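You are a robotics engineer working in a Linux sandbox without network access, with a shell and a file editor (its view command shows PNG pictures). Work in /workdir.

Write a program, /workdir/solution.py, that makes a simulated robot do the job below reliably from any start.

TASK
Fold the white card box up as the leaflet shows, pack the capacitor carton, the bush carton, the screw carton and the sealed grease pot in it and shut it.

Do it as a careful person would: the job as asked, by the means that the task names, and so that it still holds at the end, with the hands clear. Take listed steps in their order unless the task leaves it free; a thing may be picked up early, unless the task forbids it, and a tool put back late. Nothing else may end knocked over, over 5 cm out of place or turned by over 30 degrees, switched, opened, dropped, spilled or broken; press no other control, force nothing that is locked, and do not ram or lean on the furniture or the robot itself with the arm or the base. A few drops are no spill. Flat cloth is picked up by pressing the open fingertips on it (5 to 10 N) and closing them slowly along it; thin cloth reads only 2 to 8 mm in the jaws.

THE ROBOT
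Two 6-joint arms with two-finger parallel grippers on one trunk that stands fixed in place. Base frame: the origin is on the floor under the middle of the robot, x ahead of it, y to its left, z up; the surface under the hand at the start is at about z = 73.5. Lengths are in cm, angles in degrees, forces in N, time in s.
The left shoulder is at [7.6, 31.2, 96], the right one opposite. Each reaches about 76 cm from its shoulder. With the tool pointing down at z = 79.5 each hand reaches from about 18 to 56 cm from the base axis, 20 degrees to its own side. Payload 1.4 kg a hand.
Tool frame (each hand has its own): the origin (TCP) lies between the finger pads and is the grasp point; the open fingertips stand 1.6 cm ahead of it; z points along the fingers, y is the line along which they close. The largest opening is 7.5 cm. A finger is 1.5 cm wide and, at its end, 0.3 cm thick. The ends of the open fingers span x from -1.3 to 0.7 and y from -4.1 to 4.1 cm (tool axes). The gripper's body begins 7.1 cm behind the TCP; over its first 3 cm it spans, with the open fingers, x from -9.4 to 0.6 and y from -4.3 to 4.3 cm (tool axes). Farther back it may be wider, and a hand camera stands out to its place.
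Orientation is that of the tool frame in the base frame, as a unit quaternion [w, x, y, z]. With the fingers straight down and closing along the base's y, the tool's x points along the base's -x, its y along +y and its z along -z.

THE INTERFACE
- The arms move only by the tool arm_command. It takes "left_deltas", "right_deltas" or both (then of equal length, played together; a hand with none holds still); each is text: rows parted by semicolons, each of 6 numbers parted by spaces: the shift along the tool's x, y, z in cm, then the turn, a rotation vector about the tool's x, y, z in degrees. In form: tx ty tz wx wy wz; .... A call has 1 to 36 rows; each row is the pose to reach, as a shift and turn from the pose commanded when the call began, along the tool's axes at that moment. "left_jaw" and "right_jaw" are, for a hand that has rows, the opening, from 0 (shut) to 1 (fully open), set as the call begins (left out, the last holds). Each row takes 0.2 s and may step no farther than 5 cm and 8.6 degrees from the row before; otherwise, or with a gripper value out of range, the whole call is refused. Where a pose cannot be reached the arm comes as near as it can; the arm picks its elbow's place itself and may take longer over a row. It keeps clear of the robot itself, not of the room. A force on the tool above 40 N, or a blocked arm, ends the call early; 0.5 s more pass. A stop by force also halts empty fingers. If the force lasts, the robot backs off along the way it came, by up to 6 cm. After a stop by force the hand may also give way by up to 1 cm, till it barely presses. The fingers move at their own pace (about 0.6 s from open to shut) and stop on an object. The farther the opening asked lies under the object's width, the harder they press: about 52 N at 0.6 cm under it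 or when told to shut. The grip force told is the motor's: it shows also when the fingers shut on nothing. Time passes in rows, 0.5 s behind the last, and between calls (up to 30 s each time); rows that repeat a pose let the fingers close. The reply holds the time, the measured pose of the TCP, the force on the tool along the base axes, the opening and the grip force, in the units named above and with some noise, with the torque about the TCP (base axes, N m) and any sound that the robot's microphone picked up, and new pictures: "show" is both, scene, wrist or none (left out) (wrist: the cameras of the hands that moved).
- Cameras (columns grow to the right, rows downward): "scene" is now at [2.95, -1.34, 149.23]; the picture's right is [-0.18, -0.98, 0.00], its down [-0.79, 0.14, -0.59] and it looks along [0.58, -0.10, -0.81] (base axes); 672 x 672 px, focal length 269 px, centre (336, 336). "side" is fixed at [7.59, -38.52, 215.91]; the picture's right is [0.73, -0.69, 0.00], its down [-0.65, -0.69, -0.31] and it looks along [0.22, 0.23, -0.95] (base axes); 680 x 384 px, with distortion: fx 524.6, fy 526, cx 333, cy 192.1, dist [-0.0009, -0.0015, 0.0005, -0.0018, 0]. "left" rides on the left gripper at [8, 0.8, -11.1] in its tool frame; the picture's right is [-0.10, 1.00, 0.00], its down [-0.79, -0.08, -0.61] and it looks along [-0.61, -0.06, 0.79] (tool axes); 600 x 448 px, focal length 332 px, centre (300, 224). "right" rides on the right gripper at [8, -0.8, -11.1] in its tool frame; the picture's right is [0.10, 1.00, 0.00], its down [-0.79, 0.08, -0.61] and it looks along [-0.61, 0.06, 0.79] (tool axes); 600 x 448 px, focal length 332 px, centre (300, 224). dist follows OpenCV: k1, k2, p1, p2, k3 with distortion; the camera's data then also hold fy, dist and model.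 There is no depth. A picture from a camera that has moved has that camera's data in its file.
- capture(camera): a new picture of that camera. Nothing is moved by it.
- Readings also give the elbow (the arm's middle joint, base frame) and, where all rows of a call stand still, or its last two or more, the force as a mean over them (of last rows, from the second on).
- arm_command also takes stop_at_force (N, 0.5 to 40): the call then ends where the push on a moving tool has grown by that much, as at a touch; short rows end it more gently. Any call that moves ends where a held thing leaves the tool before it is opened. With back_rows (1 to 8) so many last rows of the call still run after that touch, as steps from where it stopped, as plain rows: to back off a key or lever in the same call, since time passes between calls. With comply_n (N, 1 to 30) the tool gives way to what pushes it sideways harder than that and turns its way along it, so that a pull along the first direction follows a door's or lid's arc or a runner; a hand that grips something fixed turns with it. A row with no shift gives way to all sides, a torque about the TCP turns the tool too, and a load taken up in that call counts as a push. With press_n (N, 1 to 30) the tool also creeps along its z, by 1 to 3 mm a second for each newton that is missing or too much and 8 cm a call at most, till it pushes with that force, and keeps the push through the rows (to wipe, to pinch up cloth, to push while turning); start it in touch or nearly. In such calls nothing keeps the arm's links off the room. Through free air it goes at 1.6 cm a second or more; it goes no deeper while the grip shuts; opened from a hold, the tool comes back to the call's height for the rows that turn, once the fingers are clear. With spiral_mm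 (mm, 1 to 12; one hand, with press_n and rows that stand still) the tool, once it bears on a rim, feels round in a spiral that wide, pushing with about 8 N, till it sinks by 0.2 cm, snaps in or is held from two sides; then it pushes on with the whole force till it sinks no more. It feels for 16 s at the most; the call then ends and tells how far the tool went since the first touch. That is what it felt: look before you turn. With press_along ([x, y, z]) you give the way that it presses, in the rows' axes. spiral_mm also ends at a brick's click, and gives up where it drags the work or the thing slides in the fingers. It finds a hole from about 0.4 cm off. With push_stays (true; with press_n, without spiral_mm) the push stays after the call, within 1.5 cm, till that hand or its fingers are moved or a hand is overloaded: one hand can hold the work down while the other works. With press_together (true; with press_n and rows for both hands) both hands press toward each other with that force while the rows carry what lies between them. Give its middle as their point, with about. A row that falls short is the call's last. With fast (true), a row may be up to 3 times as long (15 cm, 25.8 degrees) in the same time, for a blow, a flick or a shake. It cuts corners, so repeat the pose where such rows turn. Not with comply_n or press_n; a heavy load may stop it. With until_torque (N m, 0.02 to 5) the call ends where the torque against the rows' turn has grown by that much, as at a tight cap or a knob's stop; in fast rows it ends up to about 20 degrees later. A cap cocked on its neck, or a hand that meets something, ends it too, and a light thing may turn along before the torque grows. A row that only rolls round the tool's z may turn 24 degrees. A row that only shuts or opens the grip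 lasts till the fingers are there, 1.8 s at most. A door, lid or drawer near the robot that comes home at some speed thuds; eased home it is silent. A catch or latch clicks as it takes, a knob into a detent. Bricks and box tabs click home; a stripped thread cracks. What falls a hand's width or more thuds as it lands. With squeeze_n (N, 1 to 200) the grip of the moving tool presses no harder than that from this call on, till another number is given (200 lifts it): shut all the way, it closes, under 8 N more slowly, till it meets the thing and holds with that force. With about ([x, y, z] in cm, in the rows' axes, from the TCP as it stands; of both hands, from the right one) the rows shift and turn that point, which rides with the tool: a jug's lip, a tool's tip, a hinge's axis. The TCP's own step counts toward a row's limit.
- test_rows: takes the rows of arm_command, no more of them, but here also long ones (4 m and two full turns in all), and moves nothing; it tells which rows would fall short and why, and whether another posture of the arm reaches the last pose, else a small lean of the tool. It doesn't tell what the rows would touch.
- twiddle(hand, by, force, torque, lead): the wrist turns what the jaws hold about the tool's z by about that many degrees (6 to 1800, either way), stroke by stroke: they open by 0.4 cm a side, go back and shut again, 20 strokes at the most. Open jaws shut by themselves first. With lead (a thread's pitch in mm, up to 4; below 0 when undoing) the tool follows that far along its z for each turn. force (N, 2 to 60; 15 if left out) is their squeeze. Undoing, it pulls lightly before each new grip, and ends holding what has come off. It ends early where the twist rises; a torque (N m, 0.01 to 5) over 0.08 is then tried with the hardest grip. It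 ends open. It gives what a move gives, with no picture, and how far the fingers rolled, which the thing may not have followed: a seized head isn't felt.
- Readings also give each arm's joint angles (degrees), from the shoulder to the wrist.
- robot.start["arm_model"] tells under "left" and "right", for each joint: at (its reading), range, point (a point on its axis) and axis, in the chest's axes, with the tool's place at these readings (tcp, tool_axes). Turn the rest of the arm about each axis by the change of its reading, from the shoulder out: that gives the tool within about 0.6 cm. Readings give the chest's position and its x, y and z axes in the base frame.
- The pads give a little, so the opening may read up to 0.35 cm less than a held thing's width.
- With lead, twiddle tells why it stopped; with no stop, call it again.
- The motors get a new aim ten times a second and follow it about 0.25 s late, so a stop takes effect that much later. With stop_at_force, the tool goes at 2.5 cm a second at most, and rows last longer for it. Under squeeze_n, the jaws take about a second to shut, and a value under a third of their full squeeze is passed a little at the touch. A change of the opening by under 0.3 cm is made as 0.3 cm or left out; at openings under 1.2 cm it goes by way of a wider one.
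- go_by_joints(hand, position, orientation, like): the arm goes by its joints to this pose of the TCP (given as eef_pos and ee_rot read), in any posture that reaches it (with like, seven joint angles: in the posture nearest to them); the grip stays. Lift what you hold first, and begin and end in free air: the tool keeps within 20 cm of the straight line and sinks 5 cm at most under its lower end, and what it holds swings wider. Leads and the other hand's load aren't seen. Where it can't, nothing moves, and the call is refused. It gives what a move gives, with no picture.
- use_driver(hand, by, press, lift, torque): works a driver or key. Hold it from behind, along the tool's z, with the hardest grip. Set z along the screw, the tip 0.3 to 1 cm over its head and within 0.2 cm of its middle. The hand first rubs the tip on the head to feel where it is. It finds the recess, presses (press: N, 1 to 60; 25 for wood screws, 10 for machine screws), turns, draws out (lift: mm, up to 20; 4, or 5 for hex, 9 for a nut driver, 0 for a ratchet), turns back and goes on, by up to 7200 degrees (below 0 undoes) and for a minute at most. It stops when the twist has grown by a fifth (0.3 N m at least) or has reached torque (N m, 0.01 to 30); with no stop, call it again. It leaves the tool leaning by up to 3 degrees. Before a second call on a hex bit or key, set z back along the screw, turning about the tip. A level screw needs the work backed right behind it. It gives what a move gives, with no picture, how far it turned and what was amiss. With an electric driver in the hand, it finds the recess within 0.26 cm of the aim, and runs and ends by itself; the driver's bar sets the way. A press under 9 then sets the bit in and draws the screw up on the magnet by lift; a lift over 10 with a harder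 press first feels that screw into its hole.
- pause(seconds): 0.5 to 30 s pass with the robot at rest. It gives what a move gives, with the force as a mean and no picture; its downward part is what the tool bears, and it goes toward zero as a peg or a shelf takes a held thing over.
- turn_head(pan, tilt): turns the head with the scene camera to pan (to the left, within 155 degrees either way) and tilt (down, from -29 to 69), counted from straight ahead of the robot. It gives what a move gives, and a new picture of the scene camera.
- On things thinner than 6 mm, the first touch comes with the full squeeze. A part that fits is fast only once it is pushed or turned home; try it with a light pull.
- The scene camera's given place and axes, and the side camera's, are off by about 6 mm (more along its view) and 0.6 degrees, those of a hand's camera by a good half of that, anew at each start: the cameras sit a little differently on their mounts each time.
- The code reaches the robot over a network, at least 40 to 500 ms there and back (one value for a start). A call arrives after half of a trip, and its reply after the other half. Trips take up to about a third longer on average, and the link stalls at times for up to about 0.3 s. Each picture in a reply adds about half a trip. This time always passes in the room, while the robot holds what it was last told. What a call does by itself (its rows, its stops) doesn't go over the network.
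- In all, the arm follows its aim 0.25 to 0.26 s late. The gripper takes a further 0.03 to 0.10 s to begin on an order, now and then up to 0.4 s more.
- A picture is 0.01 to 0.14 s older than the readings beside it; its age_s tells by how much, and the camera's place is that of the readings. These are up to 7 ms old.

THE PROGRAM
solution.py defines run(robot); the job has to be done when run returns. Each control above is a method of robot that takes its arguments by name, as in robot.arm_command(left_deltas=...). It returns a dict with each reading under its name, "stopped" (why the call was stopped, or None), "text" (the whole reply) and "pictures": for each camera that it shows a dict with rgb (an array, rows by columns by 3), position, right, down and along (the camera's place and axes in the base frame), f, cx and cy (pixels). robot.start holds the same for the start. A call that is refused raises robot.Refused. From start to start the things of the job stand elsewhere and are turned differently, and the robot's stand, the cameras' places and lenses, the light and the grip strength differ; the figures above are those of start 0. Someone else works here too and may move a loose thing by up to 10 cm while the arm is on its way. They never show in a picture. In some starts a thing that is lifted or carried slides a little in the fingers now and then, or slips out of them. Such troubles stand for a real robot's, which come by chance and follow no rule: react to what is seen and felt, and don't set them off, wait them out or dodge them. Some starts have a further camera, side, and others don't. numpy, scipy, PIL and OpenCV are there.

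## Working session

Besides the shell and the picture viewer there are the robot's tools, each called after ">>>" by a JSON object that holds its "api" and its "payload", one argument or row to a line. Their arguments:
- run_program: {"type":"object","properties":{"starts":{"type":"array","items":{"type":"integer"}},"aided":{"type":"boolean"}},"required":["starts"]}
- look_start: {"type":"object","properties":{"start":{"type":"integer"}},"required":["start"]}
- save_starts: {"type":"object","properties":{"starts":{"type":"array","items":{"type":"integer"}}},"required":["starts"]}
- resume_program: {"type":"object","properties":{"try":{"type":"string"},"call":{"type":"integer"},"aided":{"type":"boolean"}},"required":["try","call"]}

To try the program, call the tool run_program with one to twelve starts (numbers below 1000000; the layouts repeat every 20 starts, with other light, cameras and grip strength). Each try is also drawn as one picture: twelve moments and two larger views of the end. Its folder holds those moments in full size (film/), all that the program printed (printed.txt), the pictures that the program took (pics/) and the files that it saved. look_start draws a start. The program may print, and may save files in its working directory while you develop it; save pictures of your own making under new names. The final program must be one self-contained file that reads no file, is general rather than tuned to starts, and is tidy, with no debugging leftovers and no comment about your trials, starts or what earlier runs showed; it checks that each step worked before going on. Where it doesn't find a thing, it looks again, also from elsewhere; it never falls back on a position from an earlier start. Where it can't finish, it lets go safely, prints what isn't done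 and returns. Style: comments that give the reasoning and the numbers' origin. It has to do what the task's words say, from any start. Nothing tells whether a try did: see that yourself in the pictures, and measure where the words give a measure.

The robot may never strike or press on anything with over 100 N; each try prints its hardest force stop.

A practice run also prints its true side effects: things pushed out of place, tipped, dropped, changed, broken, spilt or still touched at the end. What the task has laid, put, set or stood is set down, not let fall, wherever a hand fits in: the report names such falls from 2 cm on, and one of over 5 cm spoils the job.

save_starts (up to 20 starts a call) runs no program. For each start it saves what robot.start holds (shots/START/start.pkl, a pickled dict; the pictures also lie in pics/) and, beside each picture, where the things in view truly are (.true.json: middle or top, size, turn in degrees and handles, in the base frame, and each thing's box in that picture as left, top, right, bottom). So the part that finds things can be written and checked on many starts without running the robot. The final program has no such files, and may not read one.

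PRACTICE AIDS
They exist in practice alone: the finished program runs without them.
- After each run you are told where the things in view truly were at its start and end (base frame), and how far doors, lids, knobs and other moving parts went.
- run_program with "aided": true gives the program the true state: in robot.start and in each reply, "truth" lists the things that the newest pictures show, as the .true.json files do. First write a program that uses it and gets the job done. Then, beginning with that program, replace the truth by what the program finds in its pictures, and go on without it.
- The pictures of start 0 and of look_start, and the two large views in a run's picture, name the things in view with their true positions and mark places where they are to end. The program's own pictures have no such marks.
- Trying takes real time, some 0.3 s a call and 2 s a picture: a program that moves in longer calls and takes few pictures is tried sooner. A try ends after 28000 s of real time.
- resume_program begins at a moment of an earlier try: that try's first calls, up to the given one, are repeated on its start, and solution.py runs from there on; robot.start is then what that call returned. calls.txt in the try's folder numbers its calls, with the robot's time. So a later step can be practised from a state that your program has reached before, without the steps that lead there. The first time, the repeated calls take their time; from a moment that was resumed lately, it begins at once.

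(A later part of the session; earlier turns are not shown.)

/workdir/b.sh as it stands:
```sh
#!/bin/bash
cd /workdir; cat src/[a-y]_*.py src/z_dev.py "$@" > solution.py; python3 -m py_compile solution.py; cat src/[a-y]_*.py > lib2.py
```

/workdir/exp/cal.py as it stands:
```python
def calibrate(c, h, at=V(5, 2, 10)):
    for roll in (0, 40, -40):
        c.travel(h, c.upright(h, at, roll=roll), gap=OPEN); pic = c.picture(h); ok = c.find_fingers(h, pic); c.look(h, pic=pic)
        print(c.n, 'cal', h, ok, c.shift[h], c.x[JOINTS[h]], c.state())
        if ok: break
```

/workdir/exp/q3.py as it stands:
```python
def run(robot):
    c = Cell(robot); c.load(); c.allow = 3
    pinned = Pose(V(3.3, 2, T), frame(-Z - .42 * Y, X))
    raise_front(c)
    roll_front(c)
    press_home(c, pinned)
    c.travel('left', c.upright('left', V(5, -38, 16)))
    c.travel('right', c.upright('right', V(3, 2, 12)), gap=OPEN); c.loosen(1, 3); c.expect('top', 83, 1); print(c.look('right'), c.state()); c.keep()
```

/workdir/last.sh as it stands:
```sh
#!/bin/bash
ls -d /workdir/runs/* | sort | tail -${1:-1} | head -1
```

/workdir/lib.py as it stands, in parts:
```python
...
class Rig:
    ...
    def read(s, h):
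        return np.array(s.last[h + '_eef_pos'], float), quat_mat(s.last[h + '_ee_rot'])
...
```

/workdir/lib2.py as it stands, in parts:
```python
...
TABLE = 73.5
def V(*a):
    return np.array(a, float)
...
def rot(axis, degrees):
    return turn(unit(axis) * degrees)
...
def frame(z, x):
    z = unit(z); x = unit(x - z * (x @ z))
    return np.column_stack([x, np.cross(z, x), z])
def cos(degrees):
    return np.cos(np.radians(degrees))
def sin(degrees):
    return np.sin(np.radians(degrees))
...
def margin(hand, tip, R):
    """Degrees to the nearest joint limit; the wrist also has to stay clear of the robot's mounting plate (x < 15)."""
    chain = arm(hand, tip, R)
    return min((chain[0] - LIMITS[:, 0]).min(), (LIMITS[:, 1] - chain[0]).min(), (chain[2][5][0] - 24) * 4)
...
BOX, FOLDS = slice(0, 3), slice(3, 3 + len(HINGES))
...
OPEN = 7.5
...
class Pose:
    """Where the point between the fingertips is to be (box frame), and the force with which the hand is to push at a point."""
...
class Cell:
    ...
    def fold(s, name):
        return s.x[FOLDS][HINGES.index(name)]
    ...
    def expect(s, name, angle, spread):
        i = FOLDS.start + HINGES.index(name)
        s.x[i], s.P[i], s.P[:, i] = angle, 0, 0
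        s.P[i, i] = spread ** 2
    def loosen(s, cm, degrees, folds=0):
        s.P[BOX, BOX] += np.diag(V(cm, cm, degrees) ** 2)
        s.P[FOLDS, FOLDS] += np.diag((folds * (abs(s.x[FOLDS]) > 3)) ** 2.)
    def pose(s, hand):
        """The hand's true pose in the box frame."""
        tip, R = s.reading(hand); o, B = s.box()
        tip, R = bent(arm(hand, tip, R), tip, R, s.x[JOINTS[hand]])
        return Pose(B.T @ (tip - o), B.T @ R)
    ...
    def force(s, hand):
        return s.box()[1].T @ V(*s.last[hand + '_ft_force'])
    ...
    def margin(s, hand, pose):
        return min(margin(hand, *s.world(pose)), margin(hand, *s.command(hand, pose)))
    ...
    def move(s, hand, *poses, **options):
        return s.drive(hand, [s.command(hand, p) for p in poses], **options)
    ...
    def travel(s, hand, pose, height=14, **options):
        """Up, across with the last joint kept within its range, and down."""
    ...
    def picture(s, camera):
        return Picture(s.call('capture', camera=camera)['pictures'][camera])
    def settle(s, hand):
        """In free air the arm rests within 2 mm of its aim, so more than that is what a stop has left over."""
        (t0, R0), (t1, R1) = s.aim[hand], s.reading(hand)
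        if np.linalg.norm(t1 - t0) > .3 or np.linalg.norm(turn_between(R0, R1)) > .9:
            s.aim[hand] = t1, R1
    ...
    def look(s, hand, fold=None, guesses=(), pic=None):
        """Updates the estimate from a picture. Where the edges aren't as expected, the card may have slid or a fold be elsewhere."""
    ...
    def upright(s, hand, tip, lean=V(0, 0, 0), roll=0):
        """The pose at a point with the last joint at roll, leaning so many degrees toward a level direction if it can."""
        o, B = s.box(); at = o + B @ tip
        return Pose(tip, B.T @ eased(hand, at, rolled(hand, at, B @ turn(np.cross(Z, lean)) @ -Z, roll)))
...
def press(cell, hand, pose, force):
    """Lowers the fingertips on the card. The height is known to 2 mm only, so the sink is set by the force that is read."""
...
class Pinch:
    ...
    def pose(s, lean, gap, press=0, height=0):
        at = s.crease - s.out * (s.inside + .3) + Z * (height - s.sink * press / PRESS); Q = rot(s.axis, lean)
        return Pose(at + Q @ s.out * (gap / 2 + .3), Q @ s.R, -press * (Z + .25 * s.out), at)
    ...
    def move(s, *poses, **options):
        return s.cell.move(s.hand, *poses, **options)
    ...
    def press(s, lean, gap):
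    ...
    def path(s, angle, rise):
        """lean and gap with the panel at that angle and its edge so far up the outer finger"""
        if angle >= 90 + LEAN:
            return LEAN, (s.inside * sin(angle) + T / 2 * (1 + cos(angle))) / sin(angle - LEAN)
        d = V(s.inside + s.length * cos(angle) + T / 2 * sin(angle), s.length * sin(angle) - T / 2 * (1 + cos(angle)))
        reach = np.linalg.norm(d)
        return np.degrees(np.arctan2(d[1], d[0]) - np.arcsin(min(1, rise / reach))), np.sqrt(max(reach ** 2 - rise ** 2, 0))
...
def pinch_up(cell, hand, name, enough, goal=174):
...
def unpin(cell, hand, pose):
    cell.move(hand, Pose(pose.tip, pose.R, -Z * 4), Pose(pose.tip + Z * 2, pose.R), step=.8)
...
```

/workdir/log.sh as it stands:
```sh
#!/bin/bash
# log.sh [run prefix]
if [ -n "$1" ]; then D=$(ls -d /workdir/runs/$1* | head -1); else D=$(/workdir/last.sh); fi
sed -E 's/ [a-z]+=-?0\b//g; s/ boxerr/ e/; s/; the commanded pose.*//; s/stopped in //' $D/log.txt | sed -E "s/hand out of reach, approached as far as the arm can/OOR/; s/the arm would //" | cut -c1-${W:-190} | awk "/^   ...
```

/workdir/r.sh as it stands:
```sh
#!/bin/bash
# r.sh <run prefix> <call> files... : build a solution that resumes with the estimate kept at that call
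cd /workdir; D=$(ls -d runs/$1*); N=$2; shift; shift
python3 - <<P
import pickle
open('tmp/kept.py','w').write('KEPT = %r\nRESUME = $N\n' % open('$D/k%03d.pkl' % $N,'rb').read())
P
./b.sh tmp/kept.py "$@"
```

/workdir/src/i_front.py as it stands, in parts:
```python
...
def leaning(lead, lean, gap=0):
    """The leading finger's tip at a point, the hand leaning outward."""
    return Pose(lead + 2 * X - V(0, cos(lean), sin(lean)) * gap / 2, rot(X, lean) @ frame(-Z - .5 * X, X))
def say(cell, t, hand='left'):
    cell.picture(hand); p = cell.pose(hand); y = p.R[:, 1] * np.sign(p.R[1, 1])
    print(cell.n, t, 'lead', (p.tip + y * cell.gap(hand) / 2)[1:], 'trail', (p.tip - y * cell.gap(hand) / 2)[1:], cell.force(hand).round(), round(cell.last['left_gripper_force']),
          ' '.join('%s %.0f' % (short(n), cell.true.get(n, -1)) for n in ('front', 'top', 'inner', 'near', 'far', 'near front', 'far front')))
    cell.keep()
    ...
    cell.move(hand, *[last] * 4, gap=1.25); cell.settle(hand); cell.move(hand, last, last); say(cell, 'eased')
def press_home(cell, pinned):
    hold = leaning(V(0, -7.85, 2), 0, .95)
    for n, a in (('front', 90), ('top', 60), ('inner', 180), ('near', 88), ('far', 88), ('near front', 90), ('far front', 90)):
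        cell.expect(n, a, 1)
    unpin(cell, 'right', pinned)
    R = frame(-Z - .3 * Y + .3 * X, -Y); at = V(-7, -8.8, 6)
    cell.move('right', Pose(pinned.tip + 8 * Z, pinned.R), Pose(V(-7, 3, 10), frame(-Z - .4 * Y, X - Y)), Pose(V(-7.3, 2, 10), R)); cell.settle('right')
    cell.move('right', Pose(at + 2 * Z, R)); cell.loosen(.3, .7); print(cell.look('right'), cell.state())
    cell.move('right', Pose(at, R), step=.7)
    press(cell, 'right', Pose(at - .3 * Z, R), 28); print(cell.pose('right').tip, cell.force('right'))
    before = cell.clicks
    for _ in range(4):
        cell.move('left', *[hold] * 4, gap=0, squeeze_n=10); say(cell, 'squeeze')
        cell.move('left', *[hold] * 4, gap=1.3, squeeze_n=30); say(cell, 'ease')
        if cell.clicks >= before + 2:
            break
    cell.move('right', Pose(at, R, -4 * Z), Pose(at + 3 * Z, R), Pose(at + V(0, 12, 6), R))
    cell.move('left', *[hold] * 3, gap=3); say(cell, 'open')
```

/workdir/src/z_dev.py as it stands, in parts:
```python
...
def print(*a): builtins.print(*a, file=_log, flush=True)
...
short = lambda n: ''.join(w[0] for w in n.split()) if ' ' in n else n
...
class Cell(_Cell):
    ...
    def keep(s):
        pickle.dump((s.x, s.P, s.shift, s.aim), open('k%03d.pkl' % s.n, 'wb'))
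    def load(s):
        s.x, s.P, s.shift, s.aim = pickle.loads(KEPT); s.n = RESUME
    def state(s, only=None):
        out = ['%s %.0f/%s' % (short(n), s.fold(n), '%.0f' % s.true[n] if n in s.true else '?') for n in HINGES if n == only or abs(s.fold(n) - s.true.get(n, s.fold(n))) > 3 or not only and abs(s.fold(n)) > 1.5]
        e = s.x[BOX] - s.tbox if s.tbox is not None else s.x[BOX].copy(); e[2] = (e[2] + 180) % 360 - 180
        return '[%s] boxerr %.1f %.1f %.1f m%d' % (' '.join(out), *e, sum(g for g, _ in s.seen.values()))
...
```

```bash
cd /workdir && python3 - <<'E'
s=open('src/i_front.py').read()
i=s.index('def press_home')
s=s[:i]+'''def press_home(cell, pinned):
    hold = leaning(V(0, -7.85, 1.3), 0, .95)
    for n, a in (('front', 90), ('top', 60), ('inner', 180), ('near', 88), ('far', 88), ('near front', 90), ('far front', 90)):
        cell.expect(n, a, 1)
    cell.move('left', hold, hold, step=.5)
    unpin(cell, 'right', pinned)
    R = frame(-Z - .75 * Y - .1 * X, -Y); at = V(-6, -9.2, 5.8)
    cell.move('right', Pose(pinned.tip + 8 * Z, pinned.R), Pose(V(-6, 3, 10), frame(-Z - .5 * Y - .1 * X, X - Y)), Pose(V(-6, 1, 10), R), Pose(at + 2 * Z, R))
    cell.settle('right')
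    cell.move('right', Pose(at, R), step=.7)
    press(cell, 'right', Pose(at, R), 26); print(cell.pose('right').tip, cell.force('right')); say(cell, 'pressed')
    before = cell.clicks
    for _ in range(4):
        cell.move('left', *[hold] * 4, gap=0, squeeze_n=10); say(cell, 'squeeze'); print(cell.pose('right').tip, cell.force('right'))
        cell.move('left', *[hold] * 4, gap=1.3, squeeze_n=30); say(cell, 'ease')
        if cell.clicks >= before + 2:
            break
    print('clicks', cell.clicks)
    cell.move('right', Pose(at, R, -4 * Z), Pose(at + 3 * Z, R), Pose(at + V(1, 12, 6), R))
    cell.move('left', *[hold] * 3, leaning(V(0, -7.85, 9), 0, .95), gap=4); say(cell, 'open')
'''
open('src/i_front.py','w').write(s)
E
./r.sh 069_start8 266 exp/cal.py exp/q3.py
```

```text
(no output)
```

>>> {"api": "resume_program", "payload": {
  "try": "069_start8",
  "call": 266,
  "aided": true
}}

```text
start 8: the program ran to its end; ended at 588 s after 72 calls; force stops 0; side effects: none; picture: runs/071_start8/film.png
truly, at the start (base frame, cm): white card box middle [40.6, -18.4, 73.6], turned -178.0 degrees; capacitor carton middle [55.3, 15.7, 75.8], turned -123.0 degrees; white card box inside top [40.6, -18.6, 73.8], turned -178.0 degrees; bush carton middle [46.4, 13.2, 75.7], turned -123.0 degrees; screw carton middle [46.1, 21.8, 75.6], turned -123.0 degrees; sealed grease pot middle [38.1, 18.7, 75.7], turned -123.0 degrees; white card box right front ear middle [28.4, -7.6, 73.6], turned to -0.0 degrees (shut 90.0, open 0.0); white card box right side middle [28.8, -18.9, 73.6], turned to -0.0 degrees (shut 90.0, open 0.0); white card box front wall middle [40.2, -7.1, 73.6], turned to -0.0 degrees (shut 90.0, open 0.0); white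 card box wall top middle [40.1, -4.1, 73.6], turned to -0.0 degrees (shut 90.0, open 0.0); white card box inner wall middle [40.0, -1.2, 73.6], turned to -0.0 degrees (shut 90.0, open 0.0); white card box right back ear middle [29.2, -30.1, 73.6], turned to 0.0 degrees (shut 90.0, open 0.0); white card box back wall middle [41.0, -29.8, 73.6], turned to -0.0 degrees (shut 90.0, open 0.0); white card box left front ear middle [52.0, -6.8, 73.6], turned to -0.0 degrees (shut 90.0, open 0.0); white card box left side middle [52.4, -18.0, 73.6], turned to 0.0 degrees (shut 90.0, open 0.0); white card box right lid wing middle [30.6, -41.3, 73.6], turned to 0.0 degrees (shut 90.0, open 0.0)
truly, at the end (base frame, cm): white card box middle [42.9, -21.5, 73.7], turned -177.0 degrees; capacitor carton middle [55.3, 15.7, 75.8], turned -123.0 degrees; white card box inside top [43.0, -21.7, 73.8], turned -177.0 degrees; bush carton middle [46.4, 13.2, 75.7], turned -123.0 degrees; screw carton middle [46.1, 21.8, 75.6], turned -123.0 degrees; sealed grease pot middle [38.1, 18.7, 75.7], turned -123.0 degrees; white card box right side middle [33.7, -22.0, 76.3], turned to 88.8 degrees (shut 90.0, open 0.0); white card box wall top middle [42.5, -13.2, 79.0], turned to 79.9 degrees (shut 90.0, open 0.0); white card box right back ear middle [37.1, -30.2, 76.4], turned to 88.6 degrees (shut 90.0, open 0.0); white card box inner wall middle [42.5, -13.5, 76.5], turned to 99.2 degrees (shut 90.0, open 0.0); white card box right front ear middle [36.2, -13.5, 76.4], turned to 89.6 degrees (shut 90.0, open 0.0); white card box front wall middle [42.5, -12.8, 76.3], turned to 89.6 degrees (shut 90.0, open 0.0); white card box left back ear middle [49.7, -29.5, 76.4], turned to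 90.5 degrees (shut 90.0, open 0.0); white card box left side middle [52.1, -21.0, 76.3], turned to 88.8 degrees (shut 90.0, open 0.0); white card box back wall middle [43.6, -32.8, 73.7], turned to 0.0 degrees (shut 90.0, open 0.0); white card box left front ear middle [48.8, -12.8, 76.4], turned to 89.6 degrees (shut 90.0, open 0.0)
truly, parts that move: white card box right front ear turns from 90 (shut) to 0 (open) degrees: -0 at the start, -0 to 91 on the way, 89.6 at the end; white card box right side turns from 90 (shut) to 0 (open) degrees: -0 at the start, -0 to 88.8 on the way, 88.8 at the end; white card box front wall turns from 90 (shut) to 0 (open) degrees: -0 at the start, -0 to 90.6 on the way, 89.6 at the end; white card box wall top turns from 90 (shut) to 0 (open) degrees: -0 at the start, -1.7 to 79.9 on the way, 79.9 at the end; white card box inner wall turns from 90 (shut) to 0 (open) degrees: -0 at the start, -0 to 125.4 on the way, 99.2 at the end; white card box right back ear turns from 90 (shut) to 0 (open) degrees: 0 at the start, 0 to 88.7 on the way, 88.6 at the end; white card box back wall turns from 90 (shut) to 0 (open) degrees: -0 at the start, -0.1 to -0 on the way, 0 at the end; white card box left front ear turns from 90 (shut) to 0 (open) degrees: -0 at the start, -0 to 90.2 on the way, 89.6 at the end
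```

```bash
cd /workdir && W=200 ./log.sh | tail -32
```

```text
269 hover lead [-17.93   7.75] trail [-19.94   6.43] [ 1. -0.  2.] 0 front -0 top 1 inner 55 near 83 far 86 nf 91 ff 88
272 grasp lead [-15.8    2.05] trail [-16.     1.92] [ 1. -1.  1.] 33 front 1 top 1 inner 56 near 83 far 86 nf 91 ff 88
275 24 [1. 0. 2.] 49 lead [-14.35   4.99] trail [-14.58   4.95] [ 3. -4. -3.] 32 front 27 top 2 inner 54 near 83 far 86 nf 91 ff 88
278 48 [1. 0. 2.] 46 lead [-12.66   6.86] trail [-12.9    6.85] [ 0. -5. -4.] 32 front 50 top 1 inner 38 near 83 far 86 nf 91 ff 88
282 73 [1. 2. 3.] 38 lead [-10.73   7.93] trail [-10.97   7.93] [ 2. -8. -6.] 33 front 69 top -1 inner 20 near 83 far 86 nf 91 ff 88
284 73 [1. 3. 3.] 38 lead [-10.54   8.  ] trail [-10.78   7.99] [ 1. -5. -4.] 33 front 71 top -2 inner 18 near 83 far 86 nf 91 ff 88
286 back lead [-13.82   5.81] trail [-14.06   5.79] [-3.  4. -1.] 33 front 36 top -0 inner 50 near 83 far 86 nf 91 ff 88
288 let go lead [-12.55  11.73] trail [-15.57  11.47] [ 0. -1. -4.] 0 front 35 top -0 inner 50 near 83 far 86 nf 91 ff 88
290 open lead [-16.39   7.01] trail [-20.47   3.56] [1. 0. 1.] 0 front 35 top -0 inner 50 near 83 far 86 nf 91 ff 88
297 (72, 7, 73) [ 1.  1. -0.] lead [-7.29  7.73] trail [-12.11   5.47] [ 2. -4.  1.] 0 front 77 top 5 inner 78 near 83 far 86 nf 91 ff 88
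299 74 90 gap 4.6 [ 1.  1. -1.] lead [-6.59  7.24] trail [-10.92   5.94] [ 2. -5.  2.] 0 front 81 top 6 inner 84 near 83 far 86 nf 91 ff 88
303 75 102 gap 4.9 [ 1. -0. -1.] lead [-5.89  6.27] trail [-10.66   5.52] [ 1. -4.  2.] 0 front 85 top 7 inner 97 near 83 far 86 nf 91 ff 89
305 76 114 gap 4.7 [ 2. -0. -2.] lead [-5.57  5.57] trail [-10.38   5.2 ] [ 3. -7.  2.] 0 front 89 top 8 inner 106 near 83 far 86 nf 91 ff 90
307 80 126 gap 4.2 [ 2. -1. -2.] lead [-5.48  4.47] trail [-9.8   4.29] [-2.  1.  4.] 0 front 90 top 10 inner 121 near 83 far 86 nf 91 ff 90
310 85 138 gap 3.4 [ 2. -1. -4.] lead [-5.7   3.49] trail [-9.07  3.46] [-5.  8.  5.] 1 front 90 top 16 inner 134 near 84 far 86 nf 90 ff 90
   ! 313 row 1 (left hand): the held thing left the tool
314 88 152 gap 2.7 [ 2. -0. -7.] lead [-6.37  2.78] trail [-9.02  2.79] [ 1. -2.  1.] 3 front 90 top 25 inner 150 near 86 far 86 nf 90 ff 90
316 shut lead [-7.59  2.58] trail [-9.1   2.58] [-2.  5. 10.] 26 front 90 top 42 inner 167 near 87 far 87 nf 90 ff 90
318 shut lead [-8.21  2.45] trail [-9.04  2.45] [-3.  7.  8.] 39 front 91 top 57 inner 179 near 88 far 88 nf 90 ff 90
321 eased lead [-7.75  1.86] trail [-9.03  1.86] [-2.  5.  5.] 3 front 90 top 53 inner 174 near 88 far 88 nf 90 ff 90
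   ! 325 row 6 (left hand): the held thing left the tool
[-6.02 -9.37  5.54] [ 0.09 -0.11 22.9 ]
328 pressed lead [-7.81  1.34] trail [-9.03  1.34] [ 0. -1.  0.] 0 front 90 top 70 inner 177 near 88 far 88 nf 90 ff 90
330 squeeze lead [-8.05  1.3 ] trail [-9.    1.31] [ 2. -7.  1.] 3 front 90 top 72 inner 180 near 88 far 88 nf 90 ff 90
[-6.02 -9.35  5.54] [ 0.24  2.19 21.8 ]
   ! 331  ['heard: click, click']
332 ease lead [-7.87  1.34] trail [-9.2   1.35] [ 1. -3.  2.] 0 front 90 top 80 inner 179 near 89 far 89 nf 90 ff 90
clicks 2
335 open lead [-6.48  8.87] trail [-10.49   8.88] [ 0.  1. -3.] 0 front 90 top 80 inner 179 near 89 far 89 nf 90 ff 90
True [front 90/90 top 83/80 inner 180/179 near 88/89 nf 90/90 nb 89/89 far 89/89 ff 90/90 fb 91/90] e 0.3 0.3 0.5 m116
```

```bash
cd /workdir
ls runs/071_start8/k*.pkl | tail -2; tail -4 runs/071_start8/calls.txt | cut -c1-100
cat > exp/w1.py <<'E'
def run(robot):
    c = Cell(robot); c.load(); c.allow = 3
    pinch_up(c, 'right', 'far wing', 80, 162)
    pinch_up(c, 'right', 'near wing', 80, 162)
    pinch_up(c, 'right', 'flap', 88, 174)
    c.travel('right', c.upright('right', V(3, 18, 14)), gap=OPEN); c.loosen(1, 3); print(c.look('right'), c.state()); c.keep()
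E
```

```text
runs/071_start8/k335.pkl
runs/071_start8/k338.pkl
335 580.0 s capture
336 583.6 s arm_command
337 587.9 s arm_command
338 588.0 s capture
```

```bash
cd /workdir && ./r.sh 071_start8 338 exp/cal.py exp/w1.py
```

```text
(no output)
```

>>> {"api": "resume_program", "payload": {
  "try": "071_start8",
  "call": 338,
  "aided": true
}}

```text
start 8: the program ran to its end; ended at 789 s after 131 calls; force stops 0; side effects: none; picture: runs/072_start8/film.png
truly, at the start (base frame, cm): white card box middle [40.6, -18.4, 73.6], turned -178.0 degrees; capacitor carton middle [55.3, 15.7, 75.8], turned -123.0 degrees; white card box inside top [40.6, -18.6, 73.8], turned -178.0 degrees; bush carton middle [46.4, 13.2, 75.7], turned -123.0 degrees; screw carton middle [46.1, 21.8, 75.6], turned -123.0 degrees; sealed grease pot middle [38.1, 18.7, 75.7], turned -123.0 degrees; white card box right front ear middle [28.4, -7.6, 73.6], turned to -0.0 degrees (shut 90.0, open 0.0); white card box right side middle [28.8, -18.9, 73.6], turned to -0.0 degrees (shut 90.0, open 0.0); white card box front wall middle [40.2, -7.1, 73.6], turned to -0.0 degrees (shut 90.0, open 0.0); white card box wall top middle [40.1, -4.1, 73.6], turned to -0.0 degrees (shut 90.0, open 0.0); white card box inner wall middle [40.0, -1.2, 73.6], turned to -0.0 degrees (shut 90.0, open 0.0); white card box right back ear middle [29.2, -30.1, 73.6], turned to 0.0 degrees (shut 90.0, open 0.0); white card box back wall middle [41.0, -29.8, 73.6], turned to -0.0 degrees (shut 90.0, open 0.0); white card box left front ear middle [52.0, -6.8, 73.6], turned to -0.0 degrees (shut 90.0, open 0.0); white card box left side middle [52.4, -18.0, 73.6], turned to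 0.0 degrees (shut 90.0, open 0.0); white card box right lid wing middle [30.6, -41.3, 73.6], turned to 0.0 degrees (shut 90.0, open 0.0)
truly, at the end (base frame, cm): white card box middle [42.6, -20.9, 73.7], turned -178.0 degrees; capacitor carton middle [55.3, 15.7, 75.8], turned -123.0 degrees; white card box inside top [42.6, -21.1, 73.8], turned -178.0 degrees; bush carton middle [46.4, 13.2, 75.7], turned -123.0 degrees; screw carton middle [46.1, 21.8, 75.6], turned -123.0 degrees; sealed grease pot middle [38.1, 18.7, 75.7], turned -123.0 degrees; white card box right lid wing middle [34.7, -43.7, 75.7], turned to 88.9 degrees (shut 90.0, open 0.0); white card box lid middle [43.5, -43.0, 73.6], turned to 0.0 degrees (shut 90.0, open 0.0); white card box right back ear middle [36.7, -29.5, 76.4], turned to 88.6 degrees (shut 90.0, open 0.0); white card box back wall middle [43.0, -32.2, 73.7], turned to -0.0 degrees (shut 90.0, open 0.0); white card box lid flap middle [43.8, -50.9, 75.8], turned to 96.5 degrees (shut 90.0, open 0.0); white card box left lid wing middle [52.1, -43.0, 75.7], turned to 91.6 degrees (shut 90.0, open 0.0); white card box left back ear middle [49.2, -28.9, 76.4], turned to 90.4 degrees (shut 90.0, open 0.0); spares board middle [47.1, 16.9, 74.1], turned -123.0 degrees; white card box right side middle [33.4, -21.2, 76.3], turned to 88.8 degrees (shut 90.0, open 0.0); white card box left side middle [51.8, -20.5, 76.3], turned to 88.8 degrees (shut 90.0, open 0.0)
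truly, parts that move: white card box right front ear turns from 90 (shut) to 0 (open) degrees: -0 at the start, -0 to 91 on the way, 89.6 at the end; white card box right side turns from 90 (shut) to 0 (open) degrees: -0 at the start, -0 to 88.8 on the way, 88.8 at the end; white card box front wall turns from 90 (shut) to 0 (open) degrees: -0 at the start, -0 to 90.6 on the way, 89.6 at the end; white card box wall top turns from 90 (shut) to 0 (open) degrees: -0 at the start, -1.7 to 79.9 on the way, 79.8 at the end; white card box inner wall turns from 90 (shut) to 0 (open) degrees: -0 at the start, -0 to 125.4 on the way, 99.2 at the end; white card box right back ear turns from 90 (shut) to 0 (open) degrees: 0 at the start, 0 to 88.7 on the way, 88.6 at the end; white card box back wall turns from 90 (shut) to 0 (open) degrees: -0 at the start, -0.1 to -0 on the way, -0 at the end; white card box left front ear turns from 90 (shut) to 0 (open) degrees: -0 at the start, -0 to 90.2 on the way, 89.6 at the end
```

```bash
cd /workdir && W=200 ./log.sh | tail -40
```

```text
348 far wing ok +1 (44, 44) 1.6 [top 83/80 fw 17/19] e 0.1 -0.1 0.1 m119
357 far wing ok +1 (43, 44) 1.4 [top 83/80 fw 35/36] e 0.2 -0.1 0.7 m94
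366 far wing ok +1 (42, 43) 1.0 [top 83/80 fw 56/56] e 0.2 -0.0 0.4 m95
380 far wing ok +1 (29, 30) 0.9 [top 83/80 fw 92/92] e 0.2 -0.1 -0.3 m107
391 near wing ok +1 (29, 29) 1.3 [top 83/80 nw 18/18] e 0.3 0.0 0.2 m125
400 near wing ok +1 (41, 41) 1.2 [top 83/80 nw 34/34] e 0.4 -0.1 0.3 m118
409 near wing ok +1 (40, 41) 1.0 [top 83/80 nw 54/54] e 0.5 -0.1 0.3 m118
423 near wing ok +1 (38, 39) 0.9 [top 83/80 nw 89/89] e 0.5 -0.0 0.5 m135
433 flap ok +1 (45, 45) 1.7 [top 83/80 flap 18/18] e 0.2 0.2 0.6 m128
442 flap ok +1 (50, 50) 1.4 [top 83/80 flap 36/36] e 0.2 0.3 0.7 m97
452 flap ok +1 (41, 41) 1.9 [top 83/80 flap 62/62] e 0.2 0.2 0.5 m125
467 flap ok +1 (30, 30) 1.4 [top 83/80 flap 98/96] e 0.2 0.2 0.4 m114
True [front 90/90 top 83/80 inner 180/179 flap 97/96 near 88/89 nf 90/90 nb 89/89 nw 89/89 far 89/89 ff 90/90 fb 91/90 fw 92/92] e 0.2 0.3 0.5 m176
```

View /workdir/runs/072_start8/film.png

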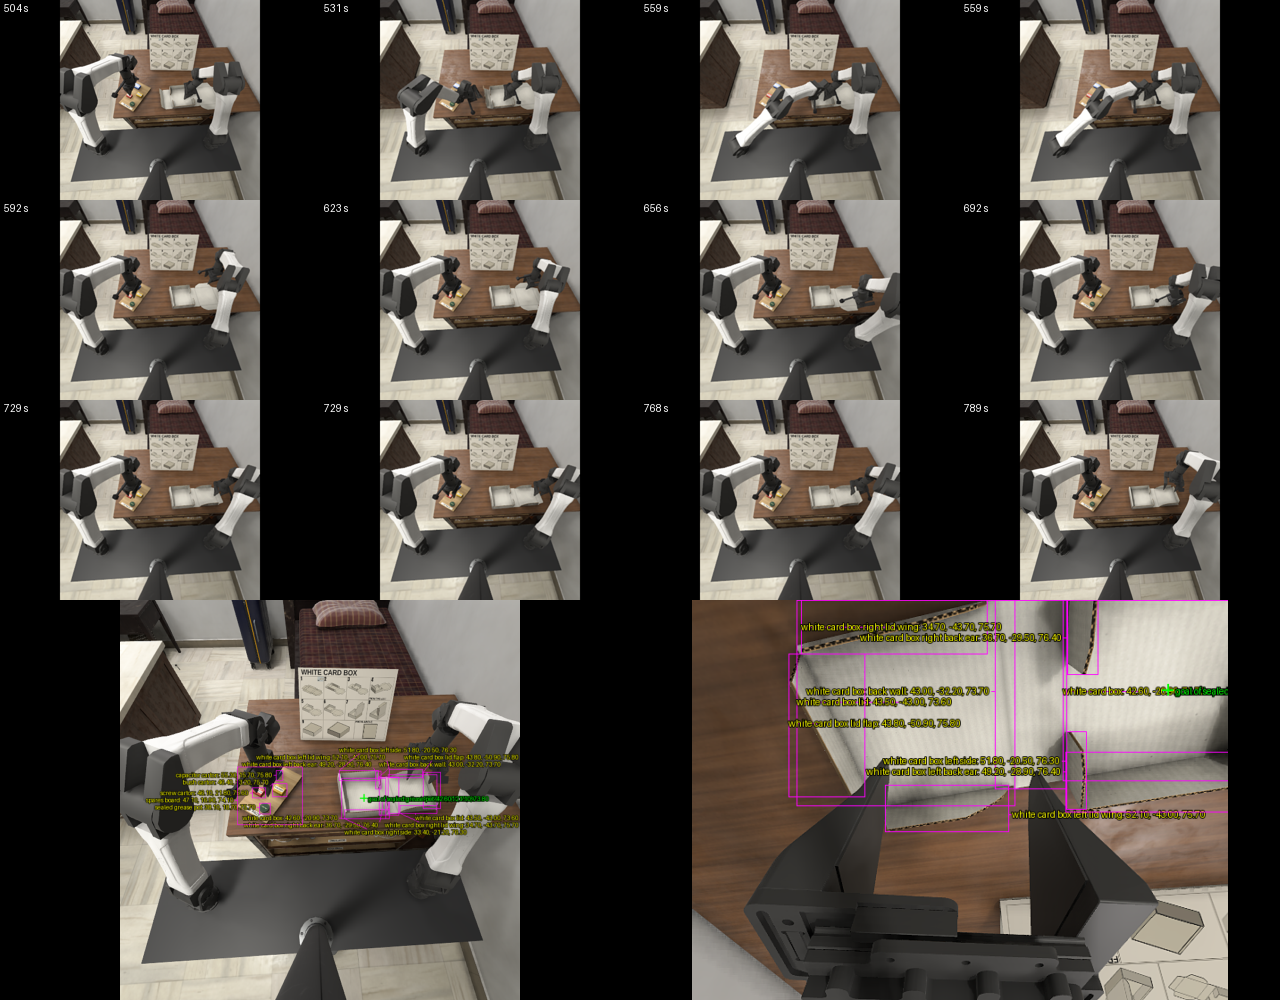

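```bash
cd /workdir
tail -1 runs/072_start8/calls.txt; ls runs/072_start8/k*.pkl | tail -1
cat > src/k_lid.py <<'E'
def heading(angle):
    return V(0, cos(angle), sin(angle))
def lid_point(back, lid, along, out=0):
    """The point so far along the lid and so far off its outer face."""
    return V(0, 8.65, T / 2) + 5.25 * heading(back) + along * heading(back + lid) + (out + T / 2) * heading(back + lid - 90)
def front_grip(height):
    return Pose(V(2, -8.33, height), frame(-Z - .5 * X, X))
def tell(cell, t, cam='scene'):
    cell.picture(cam); cell.keep()
    print(cell.n, t, 'R', cell.pose('right').tip, cell.force('right').round(), 'L', cell.pose('left').tip, cell.force('left').round(), 'box', cell.tbox - cell.x[BOX] + V(0, 0, 360),
          ' '.join('%s %.0f' % (short(n), cell.true.get(n, -1)) for n in ('back', 'lid', 'flap', 'near wing', 'far wing', 'near back', 'far back', 'top')))
def hold_front(cell):
    cell.travel('left', front_grip(8), height=12, gap=3.5, squeeze_n=30)
    cell.loosen(.3, 1); cell.look('left')
    cell.move('left', front_grip(2.5), step=1.5)
    cell.move('left', *[front_grip(2.5)] * 5, gap=0)
def free_front(cell):
    cell.move('left', *[front_grip(2.5)] * 3, front_grip(7.5), gap=2.6, step=1.5)
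    cell.settle('left')
def lift_lid(cell):
    flap = cell.fold('flap')
    def grip(total, up=0):
        lid = total / 7
        return Pose(lid_point(total - lid, lid, 16.4, -T / 2) + (1.3 + up) * heading(total + flap) - 2 * X, frame(-heading(total + flap), X))
    cell.travel('right', grip(0, 5.5), gap=3.5, squeeze_n=15)
    cell.loosen(.2, .5); cell.look('right')
    cell.move('right', grip(0), step=1.5)
    cell.move('right', *[grip(0)] * 5, gap=0); tell(cell, 'gripped')
    print([round(cell.margin('right', grip(t))) for t in range(0, 80, 10)])
    cell.move('right', *[grip(t) for t in range(4, 33, 4)]); tell(cell, 'half')
    cell.move('right', *[grip(t) for t in range(36, 65, 4)]); tell(cell, 'up')
    cell.move('right', *[grip(t) for t in range(60, 23, -4)]); tell(cell, 'down')
    cell.move('right', *[grip(24)] * 3, grip(24, 6), gap=4); cell.settle('right'); tell(cell, 'free')
    cell.expect('back', 24, 8); cell.expect('lid', 0, 2)
def pushing(back, lid, along=15, clear=0):
    """The shut fingers behind the lid. While the lid is flatter than they are, their side bears on its end."""
    out = .3 + (16.45 - along) * max(0, np.tan(np.radians(62 - back - lid)))
    return Pose(lid_point(back, lid, along, out + clear) - 3 * X, frame(-Z - .7 * Y, X))
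def sweep_lid(cell):
    cell.travel('right', cell.upright('right', V(0, 24, 19)), height=19, gap=0)
    print(cell.look('right', 'lid'), cell.state())
    back = cell.fold('back') + cell.fold('lid')
    start = pushing(back, 0, clear=1.5)
    cell.move('right', Pose(start.tip + V(0, 7, 12), start.R), Pose(start.tip + V(0, 4, 1), start.R), start); tell(cell, 'behind')
    cell.move('right', *[pushing(t * 6 / 7, t / 7) for t in np.linspace(back, 70, 9)], step=2); tell(cell, '70')
    cell.move('right', *[pushing(b, 11, a) for b, a in ((66, 14.5), (74, 14), (82, 13.5), (89, 13))], step=2); tell(cell, '100')
    cell.move('right', *[pushing(90, l, 12.5) for l in (17, 24, 30)], step=2); tell(cell, '120')
E
cat > exp/l1.py <<'E'
def run(robot):
    c = Cell(robot); c.load(); c.allow = 2
    hold_front(c)
    lift_lid(c)
    sweep_lid(c)
E
./r.sh 072_start8 469 exp/cal.py exp/l1.py
```

```text
469 788.9 s capture
runs/072_start8/k469.pkl
```

>>> {"api": "resume_program", "payload": {
  "try": "072_start8",
  "call": 469,
  "aided": true
}}

```text
start 8: the program ran to its end; ended at 828 s after 27 calls; force stops 0; side effects: kitbox front is still touched; kitbox inner is still touched; picture: runs/073_start8/film.png
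truly, at the start (base frame, cm): white card box middle [40.6, -18.4, 73.6], turned -178.0 degrees; capacitor carton middle [55.3, 15.7, 75.8], turned -123.0 degrees; white card box inside top [40.6, -18.6, 73.8], turned -178.0 degrees; bush carton middle [46.4, 13.2, 75.7], turned -123.0 degrees; screw carton middle [46.1, 21.8, 75.6], turned -123.0 degrees; sealed grease pot middle [38.1, 18.7, 75.7], turned -123.0 degrees; white card box right front ear middle [28.4, -7.6, 73.6], turned to -0.0 degrees (shut 90.0, open 0.0); white card box right side middle [28.8, -18.9, 73.6], turned to -0.0 degrees (shut 90.0, open 0.0); white card box front wall middle [40.2, -7.1, 73.6], turned to -0.0 degrees (shut 90.0, open 0.0); white card box wall top middle [40.1, -4.1, 73.6], turned to -0.0 degrees (shut 90.0, open 0.0); white card box inner wall middle [40.0, -1.2, 73.6], turned to -0.0 degrees (shut 90.0, open 0.0); white card box right back ear middle [29.2, -30.1, 73.6], turned to 0.0 degrees (shut 90.0, open 0.0); white card box back wall middle [41.0, -29.8, 73.6], turned to -0.0 degrees (shut 90.0, open 0.0); white card box left front ear middle [52.0, -6.8, 73.6], turned to -0.0 degrees (shut 90.0, open 0.0); white card box left side middle [52.4, -18.0, 73.6], turned to 0.0 degrees (shut 90.0, open 0.0); white card box right lid wing middle [30.6, -41.3, 73.6], turned to 0.0 degrees (shut 90.0, open 0.0)
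truly, at the end (base frame, cm): white card box middle [42.6, -21.0, 73.7], turned -178.0 degrees; capacitor carton middle [55.3, 15.7, 75.8], turned -123.0 degrees; white card box inside top [42.6, -21.2, 73.9], turned -178.0 degrees; bush carton middle [46.4, 13.2, 75.7], turned -123.0 degrees; screw carton middle [46.1, 21.8, 75.6], turned -123.0 degrees; sealed grease pot middle [38.1, 18.7, 75.7], turned -123.0 degrees; white card box inner wall middle [42.4, -13.0, 76.6], turned to 101.1 degrees (shut 90.0, open 0.0); white card box front wall middle [42.3, -12.4, 76.5], turned to 89.7 degrees (shut 90.0, open 0.0); white card box wall top middle [42.3, -12.7, 79.2], turned to 79.2 degrees (shut 90.0, open 0.0); white card box left front ear middle [48.6, -12.5, 76.5], turned to 89.6 degrees (shut 90.0, open 0.0); white card box right side middle [33.4, -21.4, 76.4], turned to 88.8 degrees (shut 90.0, open 0.0); white card box left side middle [51.8, -20.7, 76.4], turned to 88.8 degrees (shut 90.0, open 0.0); white card box left back ear middle [49.2, -29.1, 76.4], turned to 90.3 degrees (shut 90.0, open 0.0); white card box right back ear middle [36.7, -29.6, 76.4], turned to 88.6 degrees (shut 90.0, open 0.0); white card box back wall middle [43.0, -32.3, 74.3], turned to 13.6 degrees (shut 90.0, open 0.0); white card box left lid wing middle [52.1, -42.4, 78.6], turned to 91.6 degrees (shut 90.0, open 0.0)
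truly, parts that move: white card box right front ear turns from 90 (shut) to 0 (open) degrees: -0 at the start, -0 to 89.6 on the way, 89.6 at the end; white card box right side turns from 90 (shut) to 0 (open) degrees: -0 at the start, -0 to 88.8 on the way, 88.8 at the end; white card box front wall turns from 90 (shut) to 0 (open) degrees: -0 at the start, -0 to 90.4 on the way, 89.7 at the end; white card box wall top turns from 90 (shut) to 0 (open) degrees: -0 at the start, -0 to 79.9 on the way, 79.2 at the end; white card box inner wall turns from 90 (shut) to 0 (open) degrees: -0 at the start, -0 to 101.1 on the way, 101.1 at the end; white card box right back ear turns from 90 (shut) to 0 (open) degrees: 0 at the start, 0 to 88.6 on the way, 88.6 at the end; white card box back wall turns from 90 (shut) to 0 (open) degrees: -0 at the start, -0.1 to 13.6 on the way, 13.6 at the end; white card box left front ear turns from 90 (shut) to 0 (open) degrees: -0 at the start, -0 to 89.6 on the way, 89.6 at the end
```

```bash
cd /workdir && W=220 ./log.sh | tail -40
```

```text
478 gripped R [-1.96 30.22  1.62] [-1.  0.  0.] L [ 2.01 -8.71  2.4 ] [ 0. -1.  0.] box [-0.2  -0.08 -0.67] back 0 lid 0 flap 97 nw 89 fw 92 nb 89 fb 90 top 80
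[35, 38, 39, 39, 35, 27, 11, -19]
480 half R [-2.07 26.53 12.3 ] [-6.  2. -1.] L [ 2.02 -8.68  2.4 ] [-0. -1. -0.] box [-0.2  -0.08 -0.67] back 0 lid 13 flap 96 nw 89 fw 92 nb 89 fb 90 top 80
482 up R [-2.04 17.72 19.74] [6. 4. 0.] L [ 2.08 -8.83  2.37] [ 3. -5. -0.] box [-0.2   0.12 -0.67] back 0 lid 14 flap 97 nw 89 fw 92 nb 89 fb 90 top 80
484 down R [-1.9  27.89  9.99] [-5.  0.  1.] L [ 2.01 -8.75  2.4 ] [ 2. -4. -0.] box [-0.2  -0.08 -0.67] back 0 lid 2 flap 97 nw 89 fw 92 nb 89 fb 90 top 79
486 free R [-1.96 24.83 14.82] [ 2.  1. -2.] L [ 2.01 -8.74  2.4 ] [ 2. -3.  0.] box [-0.2  -0.08 -0.67] back 0 lid -1 flap 97 nw 89 fw 92 nb 89 fb 90 top 79
False [front 90/90 top 83/79 inner 180/180 back 13/0 flap 97/97 near 88/89 nf 90/? nb 89/89 nw 89/89 far 89/89 ff 90/? fb 91/90 fw 92/92] e 0.2 0.1 0.6 m93
   ! 489  ['right OOR: row 3 (row 3: joint 4 at its end (1 is at the shoulder); short by 2.0 cm and 6.0 degrees)']
490 behind R [-0.91 27.43 17.3 ] [11. -6. -3.] L [ 2.   -8.69  2.42] [ 0.  1. -0.] box [-0.2  -0.11 -0.57] back 0 lid -1 flap 97 nw 89 fw 92 nb 89 fb 90 top 79
   ! 491  ['right OOR: row 3 (row 3: joint 4 at its end (1 is at the shoulder); short by 0.9 cm and 2.0 degrees)']
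492 70 R [-1.36 27.72 12.45] [-11.   7.   0.] L [ 2.   -8.69  2.4 ] [ 1. -2.  0.] box [-0.2  -0.11 -0.57] back 0 lid -1 flap 97 nw 89 fw 92 nb 89 fb 90 top 79
   ! 493  ['right OOR: row 2 (row 2: joint 4 at its end (1 is at the shoulder); short by 1.7 cm and 3.0 degrees)']
494 100 R [-1.4  26.   13.17] [-10.   7.  -0.] L [ 2.01 -8.69  2.41] [ 0. -2. -1.] box [-0.2  -0.11 -0.57] back 0 lid -1 flap 97 nw 89 fw 92 nb 89 fb 90 top 79
496 120 R [-3.04  2.78 16.39] [-6.  1.  0.] L [ 2.01 -8.68  2.4 ] [ 2. -1.  1.] box [-0.2  -0.11 -0.57] back 14 lid -1 flap 97 nw 89 fw 92 nb 89 fb 90 top 79
```

```bash
cd /workdir && ls runs/073_start8/pics | head -30 && python3 sh.py 073 scene 0 999 4 1 2>&1 | tail -1; cat sh.py | head -30
```

```text
525_right.json
525_right.png
527_left.json
527_left.png
531_right.json
531_right.png
535_scene.json
535_scene.png
537_scene.json
537_scene.png
539_scene.json
539_scene.png
541_scene.json
541_scene.png
543_scene.json
543_scene.png
545_right.json
545_right.png
547_scene.json
547_scene.png
549_scene.json
549_scene.png
551_scene.json
551_scene.png
553_scene.json
553_scene.png
ValueError: max() iterable argument is empty
import sys, glob, os
from dev import *
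# usage: sh.py run cam first last [cols] [scale] [crop l t r b]
a = sys.argv
run = a[1] if a[1] != '-' else sorted(glob.glob('runs/*'))[-1]
fs = [f for f in sorted(glob.glob(f'{run}/pics/*.png')) if any(c in os.path.basename(f) for c in a[2].split(',')) and int(a[3]) <= int(os.path.basename(f)[:3]) <= int(a[4])]
print([os.path.basename(f)[:-4] for f in fs])
sheet(fs, 'tmp/a.png', cols=int(a[5]) if len(a) > 5 else 3, scale=float(a[6]) if len(a) > 6 else .6, crop=tuple(map(int, a[7:11])) if len(a) > 7 else None)
```

View /workdir/runs/073_start8/film.png

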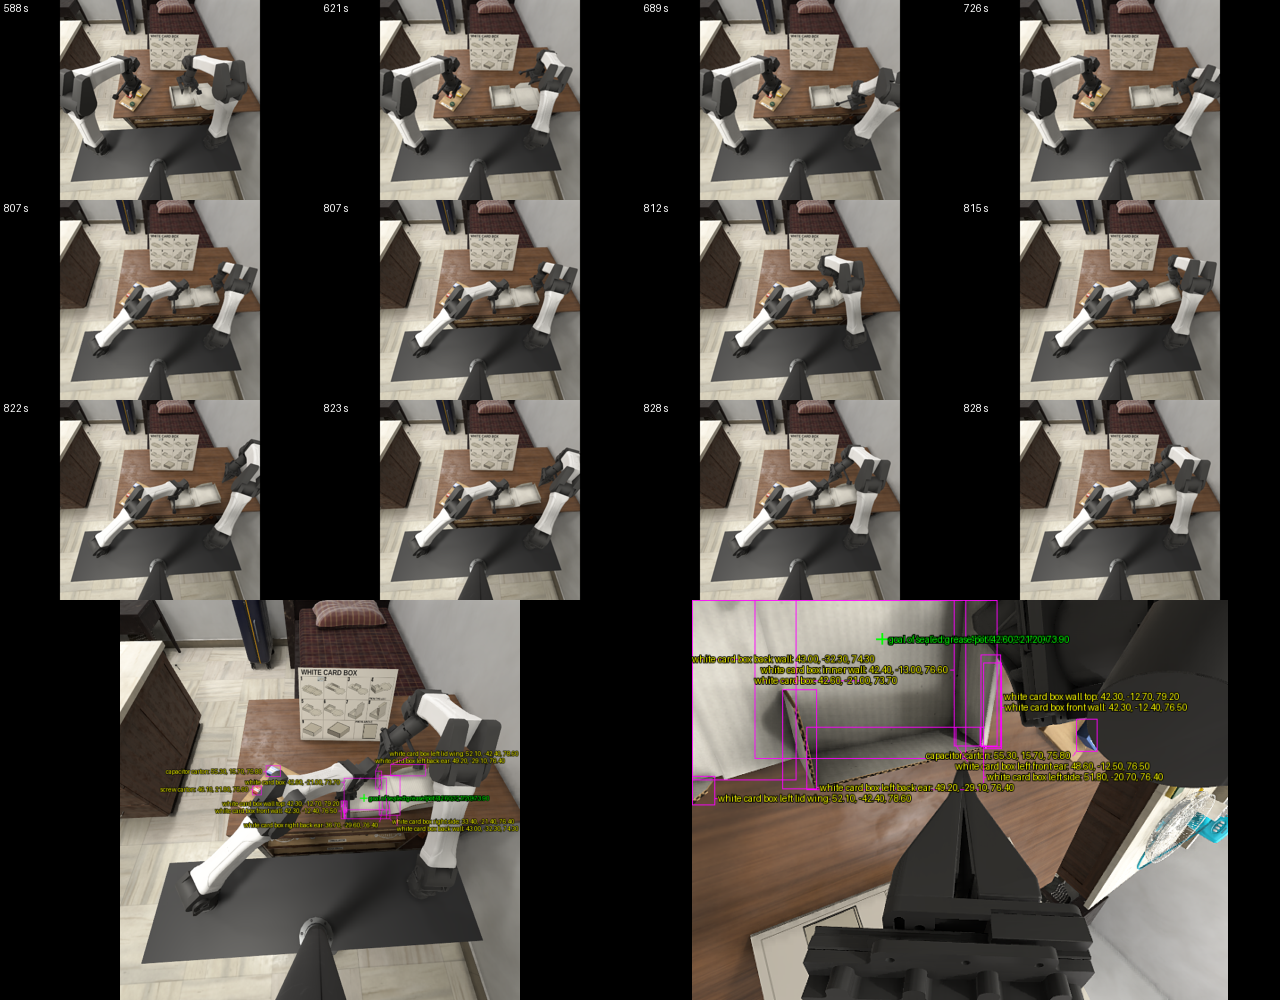

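```bash
cd /workdir
./b.sh exp/cal.py exp/l1.py; cat > tmp/m1.py <<'E'
exec(open('lib2.py').read())
for pos in ((42,-21,182),(40,-15,180),(38,-14,170),(44,-15,190)):
  o=V(pos[0],pos[1],TABLE); B=rot(Z,pos[2]); print(pos)
  def m(h,tip,R): return round(margin(h,o+B@tip,B@R))
  for lx in (0,.3,.5,.7):
    R=frame(-Z-.7*Y-lx*X,X)
    s=pushing(13,0,clear=1.5).tip
    pts=[s+V(0,7,12),s+V(0,4,1),s]+[pushing(t*6/7,t/7).tip for t in (30,50,70,90)]+[pushing(90,l,12.5).tip for l in (15,30,50,70,90)]
    print('  ',lx,[m('right',p,R) for p in pts])
E
python3 tmp/m1.py
```

```text
(42, -21, 182)
   0 [-86, -64, -39, -40, -35, -19, -6, 7, 14, 24, -80, 28]
   0.3 [-63, -20, 11, 7, 7, 11, 19, 32, 38, 48, -33, 53]
   0.5 [-35, 14, 29, 24, 23, 26, 34, 47, 52, 54, -2, 57]
   0.7 [-8, 31, 43, 38, 36, 40, 48, 51, 53, 54, 15, 53]
(40, -15, 180)
   0 [-48, -5, 11, 5, 2, 4, 9, 20, 26, 35, -51, 39]
   0.3 [-4, 24, 35, 27, 24, 26, 32, 43, 49, 57, -5, 58]
   0.5 [13, 38, 47, 41, 38, 39, 46, 55, 57, 57, 12, 57]
   0.7 [26, 43, 44, 44, 45, 48, 53, 53, 51, 48, 25, 48]
(38, -14, 170)
   0 [0, 24, 32, 23, 18, 18, 23, 34, 39, 48, -15, 51]
   0.3 [17, 38, 40, 42, 37, 37, 42, 54, 58, 56, 9, 58]
   0.5 [25, 27, 30, 31, 34, 38, 43, 46, 48, 46, 21, 48]
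   0.7 [15, 18, 20, 22, 25, 29, 33, 36, 39, 39, 31, 41]
(44, -15, 190)
   0 [-108, -85, -60, -61, -56, -44, -28, -2, 6, 17, -84, 21]
   0.3 [-79, -39, -16, -11, -2, 6, 16, 28, 35, 45, -49, 49]
   0.5 [-48, -14, 24, 20, 20, 25, 33, 45, 51, 55, -16, 57]
   0.7 [-22, 25, 42, 37, 36, 40, 47, 52, 54, 57, 12, 60]
```

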